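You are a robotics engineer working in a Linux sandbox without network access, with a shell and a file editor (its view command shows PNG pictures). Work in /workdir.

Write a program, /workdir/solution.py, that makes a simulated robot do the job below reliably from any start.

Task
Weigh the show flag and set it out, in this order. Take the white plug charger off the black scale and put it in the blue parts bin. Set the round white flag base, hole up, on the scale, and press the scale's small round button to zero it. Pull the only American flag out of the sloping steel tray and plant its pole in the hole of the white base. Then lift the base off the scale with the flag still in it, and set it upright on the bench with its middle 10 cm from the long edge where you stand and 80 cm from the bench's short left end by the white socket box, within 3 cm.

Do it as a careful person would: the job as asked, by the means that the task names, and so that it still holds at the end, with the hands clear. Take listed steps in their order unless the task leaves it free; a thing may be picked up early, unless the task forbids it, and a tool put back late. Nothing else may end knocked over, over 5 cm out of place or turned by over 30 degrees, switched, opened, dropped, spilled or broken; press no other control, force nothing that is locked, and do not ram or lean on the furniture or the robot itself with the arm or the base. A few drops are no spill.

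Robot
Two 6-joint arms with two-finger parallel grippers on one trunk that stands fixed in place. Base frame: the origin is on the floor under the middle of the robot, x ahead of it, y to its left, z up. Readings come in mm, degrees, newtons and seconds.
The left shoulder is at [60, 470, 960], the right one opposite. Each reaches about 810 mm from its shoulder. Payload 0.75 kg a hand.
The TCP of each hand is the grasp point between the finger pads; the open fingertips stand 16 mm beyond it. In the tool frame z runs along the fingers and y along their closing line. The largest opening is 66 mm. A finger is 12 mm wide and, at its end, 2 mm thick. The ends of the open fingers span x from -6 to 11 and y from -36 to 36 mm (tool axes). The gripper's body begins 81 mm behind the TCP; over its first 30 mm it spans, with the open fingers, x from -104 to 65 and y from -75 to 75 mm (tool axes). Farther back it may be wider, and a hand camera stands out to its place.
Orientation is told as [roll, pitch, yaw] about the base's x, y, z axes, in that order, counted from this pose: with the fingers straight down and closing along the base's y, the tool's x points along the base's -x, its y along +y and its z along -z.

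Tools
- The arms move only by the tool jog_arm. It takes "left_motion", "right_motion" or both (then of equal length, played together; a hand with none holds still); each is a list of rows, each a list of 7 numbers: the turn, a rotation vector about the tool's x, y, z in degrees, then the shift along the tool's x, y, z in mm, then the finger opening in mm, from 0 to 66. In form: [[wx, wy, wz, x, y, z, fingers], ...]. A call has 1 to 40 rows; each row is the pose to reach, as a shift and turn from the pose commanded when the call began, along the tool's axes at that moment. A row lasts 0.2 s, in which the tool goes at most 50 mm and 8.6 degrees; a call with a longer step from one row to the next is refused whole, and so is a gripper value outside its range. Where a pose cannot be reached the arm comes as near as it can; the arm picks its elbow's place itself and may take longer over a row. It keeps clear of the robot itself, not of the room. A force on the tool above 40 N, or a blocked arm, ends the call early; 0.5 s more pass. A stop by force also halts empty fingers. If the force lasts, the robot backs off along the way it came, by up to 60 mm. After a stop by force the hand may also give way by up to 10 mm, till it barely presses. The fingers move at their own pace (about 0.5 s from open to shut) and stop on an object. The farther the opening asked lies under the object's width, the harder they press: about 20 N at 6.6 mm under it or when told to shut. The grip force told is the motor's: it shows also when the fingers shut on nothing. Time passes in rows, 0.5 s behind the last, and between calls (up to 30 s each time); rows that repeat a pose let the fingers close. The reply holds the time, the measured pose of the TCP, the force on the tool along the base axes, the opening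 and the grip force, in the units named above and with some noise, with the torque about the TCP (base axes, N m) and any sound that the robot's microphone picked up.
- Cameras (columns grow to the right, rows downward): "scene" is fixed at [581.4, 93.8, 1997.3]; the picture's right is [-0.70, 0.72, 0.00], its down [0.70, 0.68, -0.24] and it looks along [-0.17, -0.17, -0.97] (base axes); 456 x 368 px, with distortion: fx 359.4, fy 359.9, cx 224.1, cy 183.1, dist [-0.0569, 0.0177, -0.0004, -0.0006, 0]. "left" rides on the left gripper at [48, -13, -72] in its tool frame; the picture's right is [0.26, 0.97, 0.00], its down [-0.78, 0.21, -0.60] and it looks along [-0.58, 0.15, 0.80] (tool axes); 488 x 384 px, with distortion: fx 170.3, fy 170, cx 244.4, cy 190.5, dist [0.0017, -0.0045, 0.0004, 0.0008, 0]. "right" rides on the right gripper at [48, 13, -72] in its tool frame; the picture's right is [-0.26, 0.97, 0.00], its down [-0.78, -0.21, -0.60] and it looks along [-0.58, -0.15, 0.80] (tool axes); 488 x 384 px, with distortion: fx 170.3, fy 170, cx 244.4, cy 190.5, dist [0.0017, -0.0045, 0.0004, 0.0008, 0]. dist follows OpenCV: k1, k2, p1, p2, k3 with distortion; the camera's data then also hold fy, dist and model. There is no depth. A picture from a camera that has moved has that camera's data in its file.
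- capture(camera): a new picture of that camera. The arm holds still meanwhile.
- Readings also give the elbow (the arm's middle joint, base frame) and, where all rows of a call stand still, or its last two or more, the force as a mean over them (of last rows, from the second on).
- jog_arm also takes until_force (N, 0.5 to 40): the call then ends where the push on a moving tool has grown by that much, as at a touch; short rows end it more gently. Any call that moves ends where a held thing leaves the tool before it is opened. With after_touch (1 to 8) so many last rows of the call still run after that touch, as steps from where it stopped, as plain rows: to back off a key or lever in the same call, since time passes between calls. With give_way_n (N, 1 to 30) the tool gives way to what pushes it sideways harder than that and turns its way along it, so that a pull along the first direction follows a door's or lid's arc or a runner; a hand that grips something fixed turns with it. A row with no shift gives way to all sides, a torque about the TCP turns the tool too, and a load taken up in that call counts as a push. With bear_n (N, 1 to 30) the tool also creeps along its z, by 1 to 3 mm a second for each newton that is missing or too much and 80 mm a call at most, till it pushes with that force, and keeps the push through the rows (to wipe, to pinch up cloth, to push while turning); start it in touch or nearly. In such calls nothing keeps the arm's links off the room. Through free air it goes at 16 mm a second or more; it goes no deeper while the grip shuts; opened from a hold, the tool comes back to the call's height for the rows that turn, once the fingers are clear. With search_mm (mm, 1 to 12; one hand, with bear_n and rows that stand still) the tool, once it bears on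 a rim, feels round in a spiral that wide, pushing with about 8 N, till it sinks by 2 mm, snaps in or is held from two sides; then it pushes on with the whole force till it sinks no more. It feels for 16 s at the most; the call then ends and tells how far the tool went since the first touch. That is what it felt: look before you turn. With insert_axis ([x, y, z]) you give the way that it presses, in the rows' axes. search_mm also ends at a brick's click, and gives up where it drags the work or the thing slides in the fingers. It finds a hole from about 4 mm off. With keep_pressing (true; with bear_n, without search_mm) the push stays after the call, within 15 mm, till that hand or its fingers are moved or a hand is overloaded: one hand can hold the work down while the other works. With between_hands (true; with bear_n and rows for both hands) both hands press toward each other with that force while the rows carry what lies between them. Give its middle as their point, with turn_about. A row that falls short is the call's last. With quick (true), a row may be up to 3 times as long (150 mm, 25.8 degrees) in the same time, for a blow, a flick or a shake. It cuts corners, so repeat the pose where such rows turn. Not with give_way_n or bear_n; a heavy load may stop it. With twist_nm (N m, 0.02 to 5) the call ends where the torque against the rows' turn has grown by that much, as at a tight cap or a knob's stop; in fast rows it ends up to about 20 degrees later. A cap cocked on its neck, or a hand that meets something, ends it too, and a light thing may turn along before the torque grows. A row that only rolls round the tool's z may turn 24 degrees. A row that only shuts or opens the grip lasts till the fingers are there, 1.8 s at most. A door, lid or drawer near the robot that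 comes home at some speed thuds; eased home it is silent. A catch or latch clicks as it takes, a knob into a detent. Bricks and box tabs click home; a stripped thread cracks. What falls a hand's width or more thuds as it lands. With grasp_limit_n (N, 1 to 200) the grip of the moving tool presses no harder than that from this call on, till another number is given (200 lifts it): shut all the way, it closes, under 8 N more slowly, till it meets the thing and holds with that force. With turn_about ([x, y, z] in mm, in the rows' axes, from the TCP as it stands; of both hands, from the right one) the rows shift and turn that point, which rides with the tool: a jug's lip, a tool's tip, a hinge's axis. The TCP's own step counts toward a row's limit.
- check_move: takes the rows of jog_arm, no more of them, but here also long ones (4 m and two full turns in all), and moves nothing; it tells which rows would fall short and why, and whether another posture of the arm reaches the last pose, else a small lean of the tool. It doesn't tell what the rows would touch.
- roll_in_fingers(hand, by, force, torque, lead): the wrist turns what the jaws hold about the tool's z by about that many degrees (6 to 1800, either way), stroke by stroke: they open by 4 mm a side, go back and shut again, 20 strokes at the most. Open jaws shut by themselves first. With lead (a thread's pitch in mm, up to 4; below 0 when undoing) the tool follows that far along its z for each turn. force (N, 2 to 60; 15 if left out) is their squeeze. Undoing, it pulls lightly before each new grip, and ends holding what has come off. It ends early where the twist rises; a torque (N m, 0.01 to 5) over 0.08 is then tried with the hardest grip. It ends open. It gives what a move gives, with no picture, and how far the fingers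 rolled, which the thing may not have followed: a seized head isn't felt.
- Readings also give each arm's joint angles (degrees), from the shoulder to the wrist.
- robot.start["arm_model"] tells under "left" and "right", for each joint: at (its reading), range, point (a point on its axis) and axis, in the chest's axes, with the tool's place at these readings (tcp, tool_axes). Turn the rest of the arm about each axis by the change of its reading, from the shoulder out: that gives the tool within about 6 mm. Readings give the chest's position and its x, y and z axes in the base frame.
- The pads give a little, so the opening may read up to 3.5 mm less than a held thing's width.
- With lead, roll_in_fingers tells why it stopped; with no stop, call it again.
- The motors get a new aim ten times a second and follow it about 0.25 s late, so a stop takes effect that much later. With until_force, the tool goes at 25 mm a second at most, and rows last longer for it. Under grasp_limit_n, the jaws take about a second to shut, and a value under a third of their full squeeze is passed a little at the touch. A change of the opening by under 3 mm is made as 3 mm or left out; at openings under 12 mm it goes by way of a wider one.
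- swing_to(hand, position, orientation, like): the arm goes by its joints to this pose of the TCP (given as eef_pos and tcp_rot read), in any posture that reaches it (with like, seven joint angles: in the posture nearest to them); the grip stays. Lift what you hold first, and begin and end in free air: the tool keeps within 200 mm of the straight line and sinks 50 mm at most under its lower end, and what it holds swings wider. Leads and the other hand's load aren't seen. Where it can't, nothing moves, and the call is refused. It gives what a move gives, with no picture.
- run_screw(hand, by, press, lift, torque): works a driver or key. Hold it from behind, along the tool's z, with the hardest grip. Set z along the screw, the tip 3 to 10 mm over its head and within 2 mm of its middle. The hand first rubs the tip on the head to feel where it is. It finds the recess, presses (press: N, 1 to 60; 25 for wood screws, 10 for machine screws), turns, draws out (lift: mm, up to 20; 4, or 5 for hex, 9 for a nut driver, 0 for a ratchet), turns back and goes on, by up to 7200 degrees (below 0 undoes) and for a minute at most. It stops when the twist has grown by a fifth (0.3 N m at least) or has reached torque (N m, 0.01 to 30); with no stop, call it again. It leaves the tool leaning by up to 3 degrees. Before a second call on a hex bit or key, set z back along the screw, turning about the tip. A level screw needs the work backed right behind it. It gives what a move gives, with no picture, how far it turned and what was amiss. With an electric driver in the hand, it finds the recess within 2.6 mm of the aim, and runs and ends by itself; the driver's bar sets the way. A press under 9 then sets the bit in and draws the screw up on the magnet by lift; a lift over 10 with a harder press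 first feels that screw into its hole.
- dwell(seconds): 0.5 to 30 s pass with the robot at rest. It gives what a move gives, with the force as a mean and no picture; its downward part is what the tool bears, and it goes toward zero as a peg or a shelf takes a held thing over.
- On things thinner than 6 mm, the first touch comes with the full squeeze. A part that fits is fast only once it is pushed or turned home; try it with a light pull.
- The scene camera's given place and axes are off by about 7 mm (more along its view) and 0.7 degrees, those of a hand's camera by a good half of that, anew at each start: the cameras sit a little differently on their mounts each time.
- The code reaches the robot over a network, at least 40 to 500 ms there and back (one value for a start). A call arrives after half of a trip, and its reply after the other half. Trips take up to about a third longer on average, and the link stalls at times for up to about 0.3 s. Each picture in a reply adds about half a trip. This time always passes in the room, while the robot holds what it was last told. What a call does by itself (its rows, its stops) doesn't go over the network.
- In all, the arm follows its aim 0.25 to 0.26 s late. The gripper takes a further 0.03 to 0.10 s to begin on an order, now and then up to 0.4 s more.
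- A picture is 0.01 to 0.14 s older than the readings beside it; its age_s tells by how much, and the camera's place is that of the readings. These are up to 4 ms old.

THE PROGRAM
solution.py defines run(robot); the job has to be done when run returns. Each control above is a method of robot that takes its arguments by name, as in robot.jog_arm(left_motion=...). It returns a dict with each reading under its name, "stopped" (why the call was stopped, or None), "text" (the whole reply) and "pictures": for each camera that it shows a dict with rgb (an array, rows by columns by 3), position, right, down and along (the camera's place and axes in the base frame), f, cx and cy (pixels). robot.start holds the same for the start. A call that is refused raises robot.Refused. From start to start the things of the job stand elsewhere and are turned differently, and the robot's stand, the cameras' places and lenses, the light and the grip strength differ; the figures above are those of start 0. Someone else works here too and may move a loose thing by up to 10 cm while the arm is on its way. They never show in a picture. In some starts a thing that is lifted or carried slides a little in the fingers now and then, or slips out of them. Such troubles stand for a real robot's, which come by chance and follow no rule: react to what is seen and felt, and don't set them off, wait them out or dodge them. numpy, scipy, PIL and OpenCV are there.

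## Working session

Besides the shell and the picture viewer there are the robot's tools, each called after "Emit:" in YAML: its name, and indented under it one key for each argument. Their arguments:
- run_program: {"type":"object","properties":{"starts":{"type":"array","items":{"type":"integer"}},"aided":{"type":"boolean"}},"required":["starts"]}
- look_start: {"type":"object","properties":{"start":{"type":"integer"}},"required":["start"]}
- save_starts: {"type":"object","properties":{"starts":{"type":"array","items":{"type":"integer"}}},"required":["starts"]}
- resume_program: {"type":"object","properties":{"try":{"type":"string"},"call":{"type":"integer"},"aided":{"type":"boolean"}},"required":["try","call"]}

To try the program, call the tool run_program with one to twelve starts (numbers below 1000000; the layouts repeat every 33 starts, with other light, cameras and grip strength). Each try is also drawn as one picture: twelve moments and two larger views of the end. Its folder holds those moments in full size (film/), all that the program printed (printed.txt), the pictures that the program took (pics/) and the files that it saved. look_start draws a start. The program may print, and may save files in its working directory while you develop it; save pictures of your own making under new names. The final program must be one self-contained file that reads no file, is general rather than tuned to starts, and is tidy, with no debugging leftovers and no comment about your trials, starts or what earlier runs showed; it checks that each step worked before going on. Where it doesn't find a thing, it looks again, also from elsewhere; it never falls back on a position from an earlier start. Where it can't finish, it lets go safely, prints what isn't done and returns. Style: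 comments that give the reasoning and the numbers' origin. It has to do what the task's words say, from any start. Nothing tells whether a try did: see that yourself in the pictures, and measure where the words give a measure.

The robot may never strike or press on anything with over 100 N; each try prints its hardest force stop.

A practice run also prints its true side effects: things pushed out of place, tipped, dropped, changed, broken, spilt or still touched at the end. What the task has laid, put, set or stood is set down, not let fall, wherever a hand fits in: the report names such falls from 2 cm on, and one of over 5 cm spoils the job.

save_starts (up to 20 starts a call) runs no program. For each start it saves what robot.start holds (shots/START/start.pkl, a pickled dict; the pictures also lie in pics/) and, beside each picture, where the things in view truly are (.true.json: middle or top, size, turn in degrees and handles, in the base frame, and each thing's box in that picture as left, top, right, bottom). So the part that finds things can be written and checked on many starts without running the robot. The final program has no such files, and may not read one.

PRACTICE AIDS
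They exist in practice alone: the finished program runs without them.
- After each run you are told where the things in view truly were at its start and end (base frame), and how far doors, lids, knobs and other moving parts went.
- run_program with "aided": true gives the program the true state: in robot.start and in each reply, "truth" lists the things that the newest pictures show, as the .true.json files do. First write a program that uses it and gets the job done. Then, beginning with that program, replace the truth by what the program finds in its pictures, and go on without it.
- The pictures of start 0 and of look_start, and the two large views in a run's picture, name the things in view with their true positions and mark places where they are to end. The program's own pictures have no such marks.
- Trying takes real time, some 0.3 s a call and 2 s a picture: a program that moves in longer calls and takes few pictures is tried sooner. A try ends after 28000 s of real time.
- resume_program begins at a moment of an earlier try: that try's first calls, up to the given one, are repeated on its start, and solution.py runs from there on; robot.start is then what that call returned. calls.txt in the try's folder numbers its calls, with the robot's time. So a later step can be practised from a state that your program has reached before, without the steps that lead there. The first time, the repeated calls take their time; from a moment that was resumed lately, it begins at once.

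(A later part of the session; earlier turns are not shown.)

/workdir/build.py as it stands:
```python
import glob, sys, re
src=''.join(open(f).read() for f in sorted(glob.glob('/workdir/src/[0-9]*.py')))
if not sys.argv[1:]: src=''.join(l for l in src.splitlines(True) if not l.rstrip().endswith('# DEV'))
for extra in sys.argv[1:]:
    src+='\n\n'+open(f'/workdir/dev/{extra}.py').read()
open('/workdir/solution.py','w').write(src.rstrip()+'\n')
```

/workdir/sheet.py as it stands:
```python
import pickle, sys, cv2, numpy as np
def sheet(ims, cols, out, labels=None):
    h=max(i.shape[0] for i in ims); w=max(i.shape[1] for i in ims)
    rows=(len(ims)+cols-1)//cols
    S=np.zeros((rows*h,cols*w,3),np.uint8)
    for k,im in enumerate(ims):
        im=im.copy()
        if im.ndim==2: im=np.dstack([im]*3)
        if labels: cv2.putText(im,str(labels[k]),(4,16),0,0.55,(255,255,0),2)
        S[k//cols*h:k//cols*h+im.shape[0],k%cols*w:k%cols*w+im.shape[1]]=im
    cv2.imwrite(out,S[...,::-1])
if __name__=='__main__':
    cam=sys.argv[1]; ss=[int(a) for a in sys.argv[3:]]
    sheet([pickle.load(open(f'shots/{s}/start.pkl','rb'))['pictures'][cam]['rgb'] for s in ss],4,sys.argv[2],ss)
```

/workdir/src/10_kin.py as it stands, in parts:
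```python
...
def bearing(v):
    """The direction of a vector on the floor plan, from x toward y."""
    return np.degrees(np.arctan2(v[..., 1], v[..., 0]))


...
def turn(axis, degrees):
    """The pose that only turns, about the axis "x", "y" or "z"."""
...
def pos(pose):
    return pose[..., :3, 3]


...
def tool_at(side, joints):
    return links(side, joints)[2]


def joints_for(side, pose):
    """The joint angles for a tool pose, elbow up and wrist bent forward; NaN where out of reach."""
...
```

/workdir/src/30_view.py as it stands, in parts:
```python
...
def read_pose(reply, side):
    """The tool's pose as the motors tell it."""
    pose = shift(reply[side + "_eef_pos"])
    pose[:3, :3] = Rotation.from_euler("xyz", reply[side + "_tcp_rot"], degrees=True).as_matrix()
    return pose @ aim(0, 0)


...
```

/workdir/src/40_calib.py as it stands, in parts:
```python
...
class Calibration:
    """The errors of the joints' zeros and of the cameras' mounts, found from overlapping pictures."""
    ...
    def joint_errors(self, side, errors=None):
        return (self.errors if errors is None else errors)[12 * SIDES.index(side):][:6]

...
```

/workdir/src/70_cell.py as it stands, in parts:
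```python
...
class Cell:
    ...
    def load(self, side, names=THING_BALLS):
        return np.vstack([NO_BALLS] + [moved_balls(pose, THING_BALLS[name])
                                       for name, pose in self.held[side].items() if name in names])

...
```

```bash
cd /workdir && export OMP_NUM_THREADS=1 && cat > tgr4.py <<'E'
from S import *
import glob,os
rows=[]
for d in sorted(glob.glob('runs/04[4-9]*')+glob.glob('runs/05*')):
    if not os.path.exists(d+'/states.pkl'): continue
    L=pickle.load(open(d+'/log.pkl','rb')); st=pickle.load(open(d+'/states.pkl','rb'))
    if 'truth' not in L[0][2]: continue
    def tb(r):
        t=[x for x in r.get('truth',[]) if x['name']=='flag desk stand' and x['centre'][0]<715]; return np.array(t[0]['centre']) if t else None
    for k in range(2,len(L)):
        n,a,r=L[k]
        if n!='jog_arm' or L[k-1][0]!='jog_arm': continue
        side='left' if 'left_motion' in a else 'right'; m=a[side+'_motion']
        if len(m)==1 and 9.5<m[0][6]<11.5 and L[k-1][2][side+'_finger_gap']>60 and k-1 in st and 'base' in st[k-1]['things']:
            s=st[k-1]; c=Calibration(); c.errors=s['err']; B=pos(s['things']['base'])
            P0,P1=[tool_at(side,joints_for(side,read_pose(x,side))+c.joint_errors(side)) for x in (L[k-1][2],r)]
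            R=turn('z',-bearing(P0[:3,2]))[:3,:3]; t0,t1=tb(L[k-1][2]),tb(r)
            if t0 is None or t1 is None: continue
            rows.append([np.degrees(np.arccos(-P0[2,2])),*(R@(pos(P0)-B)),*(R@(pos(P1)-pos(P0))),*(R@(t1-t0)),r[side+'_finger_gap']])
rows=np.array(rows); print(len(rows))
for lo,hi in ((10,22),(22,36),(36,47),(47,56),(56,70)):
    x=rows[(rows[:,0]>lo)&(rows[:,0]<=hi)]
    if len(x): print(lo,hi,len(x),'\n mean',x.mean(0).round(1),'\n sd  ',x.std(0).round(1),'\n fwd shift',np.sort(x[:,7]).round(0).astype(int).tolist())
print(rows[np.abs(rows[:,7])>3.5].round(1))
E
python tgr4.py
```

```text
125
10 22 8 
 mean [15.   2.1  0.2 31.7  0.9  0.1  0.  -0.4  0.6  0.  18.4] 
 sd   [0.1 0.6 0.4 0.9 1.  0.4 0.5 0.6 0.7 0.  2.4] 
 fwd shift [-2, -1, -1, 0, 0, 0, 0, 0]
22 36 14 
 mean [29.9 -0.3  0.2 30.7  1.3 -0.   0.7 -1.1  0.2  0.1 18.6] 
 sd   [0.1 0.5 0.7 0.7 0.9 0.7 0.8 3.3 1.2 0.3 3.2] 
 fwd shift [-12, -3, -2, -1, -1, 0, 0, 0, 0, 0, 1, 1, 1, 1]
36 47 24 
 mean [41.9 -1.6  0.5 30.   0.9 -0.1  0.6 -0.2  0.6  0.2 18.8] 
 sd   [0.2 0.7 0.8 1.1 0.5 1.1 1.1 2.1 1.7 0.4 2.2] 
 fwd shift [-7, -6, -2, -1, 0, 0, 0, 0, 0, 0, 0, 0, 0, 0, 0, 0, 0, 1, 1, 1, 1, 2, 2, 3]
47 56 20 
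 mean [51.9 -2.4  0.3 28.9  0.6  0.5  0.1  0.2  0.9  0.  19.1] 
 sd   [0.1 0.6 0.7 0.9 0.4 0.7 0.5 1.4 1.  0.  1.8] 
 fwd shift [-4, -1, -1, -1, -1, 0, 0, 0, 0, 0, 0, 0, 1, 1, 1, 1, 1, 1, 2, 4]
56 70 59 
 mean [57.9 -3.   0.1 27.8  0.7 -0.2  0.3 -0.5 -0.   0.1 18.5] 
 sd   [0.3 0.6 0.7 0.8 0.5 0.9 0.5 1.9 1.7 0.3 1.8] 
 fwd shift [-6, -5, -5, -4, -4, -4, -3, -3, -3, -2, -2, -2, -2, -2, -1, -1, -1, -1, -1, -1, 0, 0, 0, 0, 0, 0, 0, 0, 0, 0, 0, 0, 0, 0, 0, 0, 0, 0, 0, 0, 0, 0, 1, 1, 1, 1, 1, 1, 1, 1, 1, 1, 1, 1, 1, 2, 2, 2, 5]
[[ 58.   -2.9  -0.3  27.2   0.1  -0.2   1.7  -4.9   0.9   0.   17.5]
 [ 58.   -2.5  -0.4  28.3   0.5  -0.2   0.   -4.6  -2.8   0.   17.9]
 [ 41.7  -2.1   1.4  30.1   0.7  -0.4  -0.4  -7.3   0.6   0.   17.6]
 [ 57.9  -3.3  -0.   27.4   1.3  -0.9   0.6  -4.1  -1.1   0.   17.4]
 [ 51.8  -3.4   0.6  30.2   1.1   1.9   0.9  -3.7   3.5   0.   17.3]
 [ 57.5  -3.4  -0.9  28.    1.2  -0.9   0.2  -4.1  -1.7   0.   17.4]
 [ 57.7  -3.3   1.4  28.    1.3  -0.3  -0.1   4.8   4.2   0.   18.3]
 [ 30.   -0.3   0.5  31.2   3.4   0.    1.4 -12.3   2.4   0.   11.6]
 [ 58.1  -3.    0.3  28.2   0.7   0.9   0.5  -4.3   1.3   0.   17.4]
 [ 42.1  -0.9   1.7  29.6   0.8   0.2   1.1  -5.7   1.2   0.   17.6]
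 [ 52.   -3.4   0.4  30.3   0.7   1.7   0.    3.9   1.5   0.   17.6]
 [ 57.8  -4.   -1.   28.1   1.6   0.9   0.6  -6.1  -0.5   0.   17.1]]
```

```bash
cd /workdir && cp -r src bak/src_056 && python build.py && python -m py_compile solution.py && wc -l solution.py && awk 'length>120' solution.py | wc -l && grep -n "DEV\|truth\|pickle\|open(\|imwrite\|_mark\|print(" solution.py; grep -n -i "trial\|earlier\| tries \|\bruns\?\b\|\bstarts\?\b\|practice\|was seen\|observed" solution.py | cut -c1-150; python - <<'E'
import ast,re,collections
src=open('solution.py').read(); t=ast.parse(src)
names=collections.Counter(re.findall(r'[A-Za-z_]\w*',src))
for n in ast.walk(t):
    if isinstance(n,(ast.FunctionDef,ast.ClassDef)) and names[n.name]<2: print('unused def',n.name)
    if isinstance(n,ast.Name) and isinstance(n.ctx,ast.Store) and names[n.id]<2: print('unused name',n.id)
    if isinstance(n,(ast.Import,ast.ImportFrom)):
        for a in n.names:
            if names[(a.asname or a.name).split('.')[0]]<2: print('unused import',a.name)
for f in ast.walk(t):
    if isinstance(f,ast.FunctionDef):
        loads={x.id for x in ast.walk(f) if isinstance(x,ast.Name) and isinstance(x.ctx,ast.Load)}
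        for x in ast.walk(f):
            if isinstance(x,ast.Name) and isinstance(x.ctx,ast.Store) and x.id not in loads and x.id!='_': print('unused local',f.name,x.id)
        for a in f.args.args:
            if a.arg not in loads and a.arg!='self': print('unused arg',f.name,a.arg)
E
```

```text
2248 solution.py
0
990:                                                 self._mark_misses(poses, marks)], 1)
1072:    def _mark_misses(poses, marks):
2173:        print("The scale's button clicked, but its display could not be read as zero.")
2232:                print(f"Setback: {setback}.")
2248:    print("Not done: " + "; ".join(words for _, words in steps) + "." if steps else "The job is done.")
38:# Link lengths, joint senses and ranges as robot.start["arm_model"] gives them.
182:# A thing's own axes start in the middle of its underside, with z up.
187:# The flag's axes start at the pole's foot, with z along the pole and the cloth toward x.
936:    start = int(np.argmax(np.cumsum(evidence[::-1])[::-1]))
937:    if start < 6 or evidence[start:].mean() < 0.2:
940:    return heights[seen[start]] + 0.7 * POLE_WIDTH / 2 * steepness / np.sqrt(1 - steepness ** 2)
963:        for camera, start in (("left", 6), ("right", 18), ("scene", 24)):
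969:            poses[own] = poses[own] @ shift(errors[start + 3:start + 6]) @ swivel(errors[start:start + 3])
1151:        overhang; lag_trim holds what the moves of this run add to the figures.
1160:        """At the start and after a stop the command is unknown: orders the present pose outright."""
1194:        for tries in itertools.count(1):
1198:                if tries == 6 or "force" not in str(stop) or self.joints[2] > 50:
1273:        self.robot, self.reply, self.calibration = robot, robot.start, Calibration()
1376:        start, goal = np.clip(arm.joints, JOINT_LOW, JOINT_HIGH), joints_for(side, pose)
1378:            legs = joint_path(self.space(side), start, goal, margin)
1389:        hand would run on into the pole.
1392:        start = tool_at(side, np.clip(arm.joints, JOINT_LOW + 0.3, JOINT_HIGH - 0.3))
1394:            legs = upright_path(self.space(side), start, pose, margin, max(start[2, 3], pose[2, 3]) + headroom)
1873:        start = self.socket @ inverse(self.held["right"]["pole"])
1876:        while (risen := (pos(arm.pose) - pos(start)) @ axis) < SOCKET_DEPTH + 3:
1878:                arm.glide(start)
1882:            arm.glide(shift((risen + 8 + 3 * stalls) * axis) @ start @ shift([0, sway, 0]))
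1883:            stalls = stalls + 1 if (pos(arm.pose) - pos(start)) @ axis < risen + 3 else 0
1885:            arm.glide(shift((SOCKET_DEPTH + height) * axis) @ start)
1889:        arm.glide(start)
2236:def run(robot):
```

```bash
cd /workdir && grep -v "# DEV$" src/85_flag.py
```

```text
# ---------------------------------------------------------------------------------------------
# Handling the flag
# ---------------------------------------------------------------------------------------------

FLAG = ("pole", "cloth")
POLE_OPENING = 30.0
# Grips are measured from the pole's foot. The low one just clears the tray. Two hands need 38 mm
# between them, and the lower one 42 for the hub.
LOW_GRIP, HIGH_GRIP, GRIP_SPACING = 55.0, 80.0, 38.0
POISE = 13.0        # with the foot this high over the hub, the holder's camera has both in its picture


def pole_grips(height):
    """Tool poses all round a pole. At this lean the hand clears the pole above, and its camera sees the foot."""
    return HEADINGS @ backed(raised(aim(0, 55), height), 5)


def likeliest_hole(misses):
    """Where the hole most likely lies, from its seen place, once the foot has met the rim at some spots.

    Light from one side shifts the pole's image, so sightings are off by some 0.8 mm, each the same way.
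    """
    spots = level_grid((-2, 2.1), (-2, 2.1), 0, 0.25).reshape(-1, 3)
    odds = np.exp(-(spots ** 2).sum(1) / (2 * 0.8 ** 2))
    for miss in misses:
        odds *= 1 - 0.5 * np.exp(-((spots - miss)[:, :2] ** 2).sum(1))
    return spots[np.argmax(odds)]


class FlagBearer(Mover):
    """Takes the flag by its bare pole, passes it from hand to hand and puts it into the base."""

    def __init__(self, robot):
        super().__init__(robot)
        self.socket = None      # the flag's pose in the tray, until it has been drawn out

    @property
    def flag(self):
        side = self.holder("pole")
        return self.arms[side].pose @ self.held[side]["pole"] if side else self.things["pole"]

    def note_flag(self, flag, side=None):
        """Notes the flag's pose: in that hand, or else standing free."""
        self.held = {hand: {} if "pole" in held else held for hand, held in self.held.items()}
        self.things = {name: pose for name, pose in self.things.items() if name not in FLAG}
        self.things.update(dict.fromkeys(FLAG, flag))
        if side:
            self.attach(side, FLAG)

    def recover(self):
        """Before anything else a held pole is drawn out of the base; one that has slipped early is in its socket."""
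        side = self.holder("pole")
        if side and self.socket is not None and self.arms[side].is_empty:
            self.note_flag(self.socket)
        elif side and "base" in self.things and np.linalg.norm(self.foot[:2]) < 15 and self.foot[2] < 5:
            self.arms[side].glide(raised(self.arms[side].pose, POISE - self.foot[2]))
        super().recover()

    def grip_height(self, side):
        return pos(inverse(self.held[side]["pole"]))[2] - 5 * np.cos(np.radians(55))

    def planting_strain(self, side, tools):
        """The strain of planting and drawing back, for tool poses with the pole's foot at the base's underside."""
        space = self.space(side, ("base", *FLAG), POLE_OPENING, True)
        tools = raised(tools, HUB_HEIGHT - HOLE_DEPTH)
        return np.maximum(space.line_strain(tools, 60 * UP), space.approach_strain(tools, HOVER))

    def grip_pole(self, side, tool, sideways, span, search):
        """Closes a hand on the pole, aiming by its own view and by one from the side."""
        arm, grip = self.arms[side], inverse(self.flag) @ tool
        arm.fingers(POLE_OPENING)
        self.travel(side, backed(tool, HOVER))
        flag, count = fit_pole([sideways, self.view(side)], self.flag, span, search, 2)
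        if count < 2 or self.socket is not None and np.linalg.norm(turn_of(inverse(self.flag) @ flag)) > 3.5:
            raise Setback("the flag's pole is not to be seen")
        arm.settle(backed(flag @ grip, 25), 1.5)
        arm.settle(flag @ grip, 1.5)
        arm.fingers(0)
        if arm.is_empty or arm.width > 2 * POLE_WIDTH:
            raise Setback(f"the fingers shut to {arm.width:.0f} mm, not on the pole")
        return flag

    def grip_in_socket(self):
        """Only the right hand reaches the tray. It grips high if it will have to pass the flag on."""
        self.note_flag(self.socket)
        direct = np.isfinite(self.planting_strain("right", self.things["base"] @ pole_grips(LOW_GRIP))).any()
        tools = self.flag @ pole_grips(LOW_GRIP if direct else HIGH_GRIP)
        costs = self.space("right", ("pole",), POLE_OPENING, True).approach_strain(tools, HOVER)
        tool, span = tools[np.argmin(self.varied(costs))], (SOCKET_DEPTH + 6, CLOTH_START - 25)
        self.park("left")
        eyes = [pos(backed(tool, 99))] * 2
        for _ in range(3):
            sideways = self.look_at(["right"], pos(self.flag @ shift(70 * UP)), 70, (52, 64, 76), 20, eyes)
            if sight_pole(sideways, self.flag, span, 12):
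                break
            eyes.append(sideways.eye)
        self.note_flag(self.grip_pole("right", tool, sideways, span, 12), "right")
        self.socket = self.flag

    def draw_out(self):
        """Pulls the pole from its socket in short steps, and sways a little where it sticks.

        It sits loosely but jams under a side load; a long pull would then strip the fingers up the pole.
        """
        arm, axis = self.arms["right"], self.socket[:3, 2]
        start = self.socket @ inverse(self.held["right"]["pole"])
        arm.rest()
        stalls = 0
        while (risen := (pos(arm.pose) - pos(start)) @ axis) < SOCKET_DEPTH + 3:
            if stalls > 5:
                arm.glide(start)
                self.detach("right")
                raise Setback("the flag sticks in its socket")
            sway = 1.5 * (-1) ** stalls * (stalls > 0)
            arm.glide(shift((risen + 8 + 3 * stalls) * axis) @ start @ shift([0, sway, 0]))
            stalls = stalls + 1 if (pos(arm.pose) - pos(start)) @ axis < risen + 3 else 0
        for height in (30, 45):
            arm.glide(shift((SOCKET_DEPTH + height) * axis) @ start)
            if self.sight_foot("right"):
                self.socket = None
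                return
        arm.glide(start)
        self.detach("right")
        raise Setback("the flag has not come out of its socket")

    def sight_foot(self, side):
        """Tells whether a hand's camera shows the foot of the pole it holds, and notes any slip."""
        view = self.view(side)
        flag, count = fit_pole([view], self.flag, (6, CLOTH_START - 15), 4, 2)
        height = foot_height(view, flag)
        if not (count and height > -22):
            return False
        self.note_flag(flag @ shift(height * UP), side)
        return True

    def hand_over(self, giver):
        """Passes the flag to the other hand, upright above the middle of the bench."""
        taker, height = OTHER[giver], self.grip_height(giver)
        grips = pole_grips(height - GRIP_SPACING if height > HIGH_GRIP - 8 else height + GRIP_SPACING)
        x, y = combos([420, 480, 540], [-100, 0, 100])
        flags = (shift(np.c_[x, y, 0 * x + BENCH_TOP + 100])[:, None] @ HEADINGS[::3]).reshape(-1, 4, 4)
        holds = flags @ inverse(self.held[giver]["pole"])
        giving = self.space(giver, (), POLE_OPENING, True).approach_strain(holds, HOVER)
        space, options = self.space(taker, (), POLE_OPENING, True), []
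        for k in np.flatnonzero(giving < 1):
            space.balls = arm_balls(giver, joints_for(giver, holds[k]), POLE_WIDTH, self.load(giver, ("cloth",)))
            options.append((giving[k] + space.approach_strain(flags[k] @ grips[::2], HOVER).min(), k))
        cost, best = min(options, default=(np.inf, 0))
        if not np.isfinite(cost):
            raise Setback("the hands find no place to meet")
        self.park(taker)
        self.carry(giver, holds[best])
        tools = self.flag @ grips
        tool = tools[np.argmin(self.space(taker, gap=POLE_OPENING).approach_strain(tools, HOVER))]
        self.arms[giver].rest()
        self.note_flag(self.grip_pole(taker, tool, self.view(giver), (4, height - 15), 8), taker)
        self.arms[giver].fingers(POLE_OPENING)
        self.arms[giver].glide(backed(self.arms[giver].pose, HOVER))
        self.park(giver)

    @property
    def mouth(self):
        return pos(self.things["base"]) + HUB_HEIGHT * UP

    @property
    def foot(self):
        """The place of the pole's foot, from the middle of the hole's mouth."""
        return pos(self.flag) - self.mouth

    def foot_at(self, side, place):
        """The tool pose that holds the pole upright with its foot at such a place."""
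        upright = swivel(np.degrees(np.cross(self.flag[:3, 2], UP)))
        return shift(self.mouth + place) @ upright @ shift(-pos(self.flag)) @ self.arms[side].pose

    def sight_in(self, side):
        """Refits the hub and the pole above it in the same two views, so that the cameras' errors cancel."""
        views, base = [self.view(side), self.view(OTHER[side])], self.things["base"]
        for _ in range(2):
            rays = [sight_hub(view, base) for view in views]
            if any(ray is None for ray in rays):
                return False
            # Each view tells only where the hub lies across its line of sight.
            across = np.cross(UP, rays)
            base = shift(np.linalg.solve([*across, UP], [*(across * [v.eye for v in views]).sum(1), base[2, 3]]))
        flag, count = fit_pole(views, self.flag, (5, CLOTH_START - 15), 8, 3)
        if count < 2:
            return False
        # The holder's view is the nearer one. It shows the foot as much too high as it shows the hub.
        too_high = (views[0].eye + rays[0] - self.mouth)[2]
        rise = np.nan_to_num(foot_height(views[0], flag) - too_high)
        self.things["base"] = base
        self.note_flag(flag @ shift(rise * UP), side)
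        return True

    def lower_foot(self, side, aside, depth, step):
        """Lowers the foot in steps, aiming anew at each, till it is that deep or stalls; tells the places passed.

        With short steps the soft arm bears lightly on the rim. Under a firm push, as for search_mm,
        the pole swings round in the fingers and shoves the base away.
        """
        track, stalls = [self.foot], 0
        # Above the rim, and at the first step, a stall is only the joints' friction.
        while track[-1][2] > -depth and stalls < (1 if len(track) > 2 and track[-1][2] < 3 else 3):
            height = track[-1][2] - step
            self.arms[side].glide(self.foot_at(side, aside + height * UP), learn=height > 1)
            track.append(self.foot)
            stalls = stalls + 1 if track[-2][2] - track[-1][2] < 1 else 0
        return track

    def push_home(self, side, aside):
        """Lowers the pole to the hole's bottom, and sees that it stands in the hub and not beside it."""
        for step in (5, 5, 8, 12):
            if self.foot[2] > 3 - HOLE_DEPTH:
                self.lower_foot(side, aside, HOLE_DEPTH - 3, step)
                self.arms[side].rest()
        # The holder's own fingers now hide most of the pole from it, so each view counts for what it shows.
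        views = [self.view(side), self.view(OTHER[side])]
        flag, _ = fit_pole(views, self.flag, (HOLE_DEPTH + 5, CLOTH_START - 15), 8, 3)
        hubs = [view.eye + ray for view in views if (ray := sight_hub(view, self.things["base"])) is not None]
        return (self.foot[2] < -HOLE_DEPTH / 2 and len(hubs) > 0
                and np.linalg.norm(apply(inverse(flag), hubs)[:, :2], axis=1).max() < 6)    # beside it, 12

    def poise_pole(self, side):
        """Holds the foot over the hole, from a side that leaves the other hand a look across the holder's."""
        arm, base = self.arms[side], self.things["base"]
        tools = base @ HEADINGS @ inverse(self.held[side]["pole"])
        alike = unit(tools[:, :2, 2]) @ unit((pos(base) - SHOULDER[OTHER[side]])[:2])
        costs = (self.planting_strain(side, tools) + alike ** 2
                 + np.linalg.norm(turn_of(inverse(arm.pose) @ tools), axis=1) / 300)
        self.park(OTHER[side])
        self.carry(side, raised(tools[np.argmin(self.varied(costs))], HUB_HEIGHT + 40))
        self.sight_foot(side)
        arm.settle(self.foot_at(side, POISE * UP), 2)
        arm.rest()

    def insert_pole(self, side):
        """Plants the held flag while the other hand watches from the side.

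        The hole leaves about 1 mm of play and each move scatters by as much, so it takes a few tries.
        """
        arm = self.arms[side]
        self.poise_pole(side)
        seated = self.foot_at(side, -HOLE_DEPTH * UP)
        way = arm_balls(side, joints_for(side, np.array([seated, backed(seated, HOVER)])), POLE_OPENING)
        eyes = [self.eye(side)] * 3
        for _ in range(3):
            self.go_look([OTHER[side]], self.mouth + POISE * UP, 70, (52, 64, 76), 20, eyes, way.reshape(-1, 4))
            self.arms[OTHER[side]].rest()
            misses = []
            while len(misses) < 9 and self.sight_in(side):
                aside = likeliest_hole(misses)
                track = self.lower_foot(side, aside, 5, 3.5)
                if self.foot[2] < -5 and self.push_home(side, aside):
                    return
                misses.append(np.mean(track[-3:][:2], 0))
                arm.glide(self.foot_at(side, POISE * UP))
                if self.foot[2] < POISE / 2:
                    arm.settle(self.foot_at(side, POISE * UP), 4)
                arm.rest()
            eyes.append(self.eye(OTHER[side]))
            self.look_for("base")
            if np.linalg.norm(self.foot[:2]) > 10:
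                raise Setback("the base has been moved")
        raise Setback("the pole does not go into the hole")

    def confirm_flag(self, side):
        """Makes sure that the flag stands in the base, with more looks if the hand's own does not show it."""
        views = [self.view(side)]
        while True:
            if not self.refit("base", views):
                self.look_for("base")
            self.note_flag(raised(shift(pos(self.things["base"])), HUB_HEIGHT - HOLE_DEPTH)
                           @ turn("z", bearing(self.flag[:3, 0])))
            if sight_pole(views[-1], self.flag, (HOLE_DEPTH + 4, 90), 7):
                return
            if len(views) == 4:
                raise Setback("the flag does not stand in the base")
            views.append(self.look_at(SIDES, pos(self.flag) + 45 * UP, 110, (45, 60), 40, [v.eye for v in views]))
```

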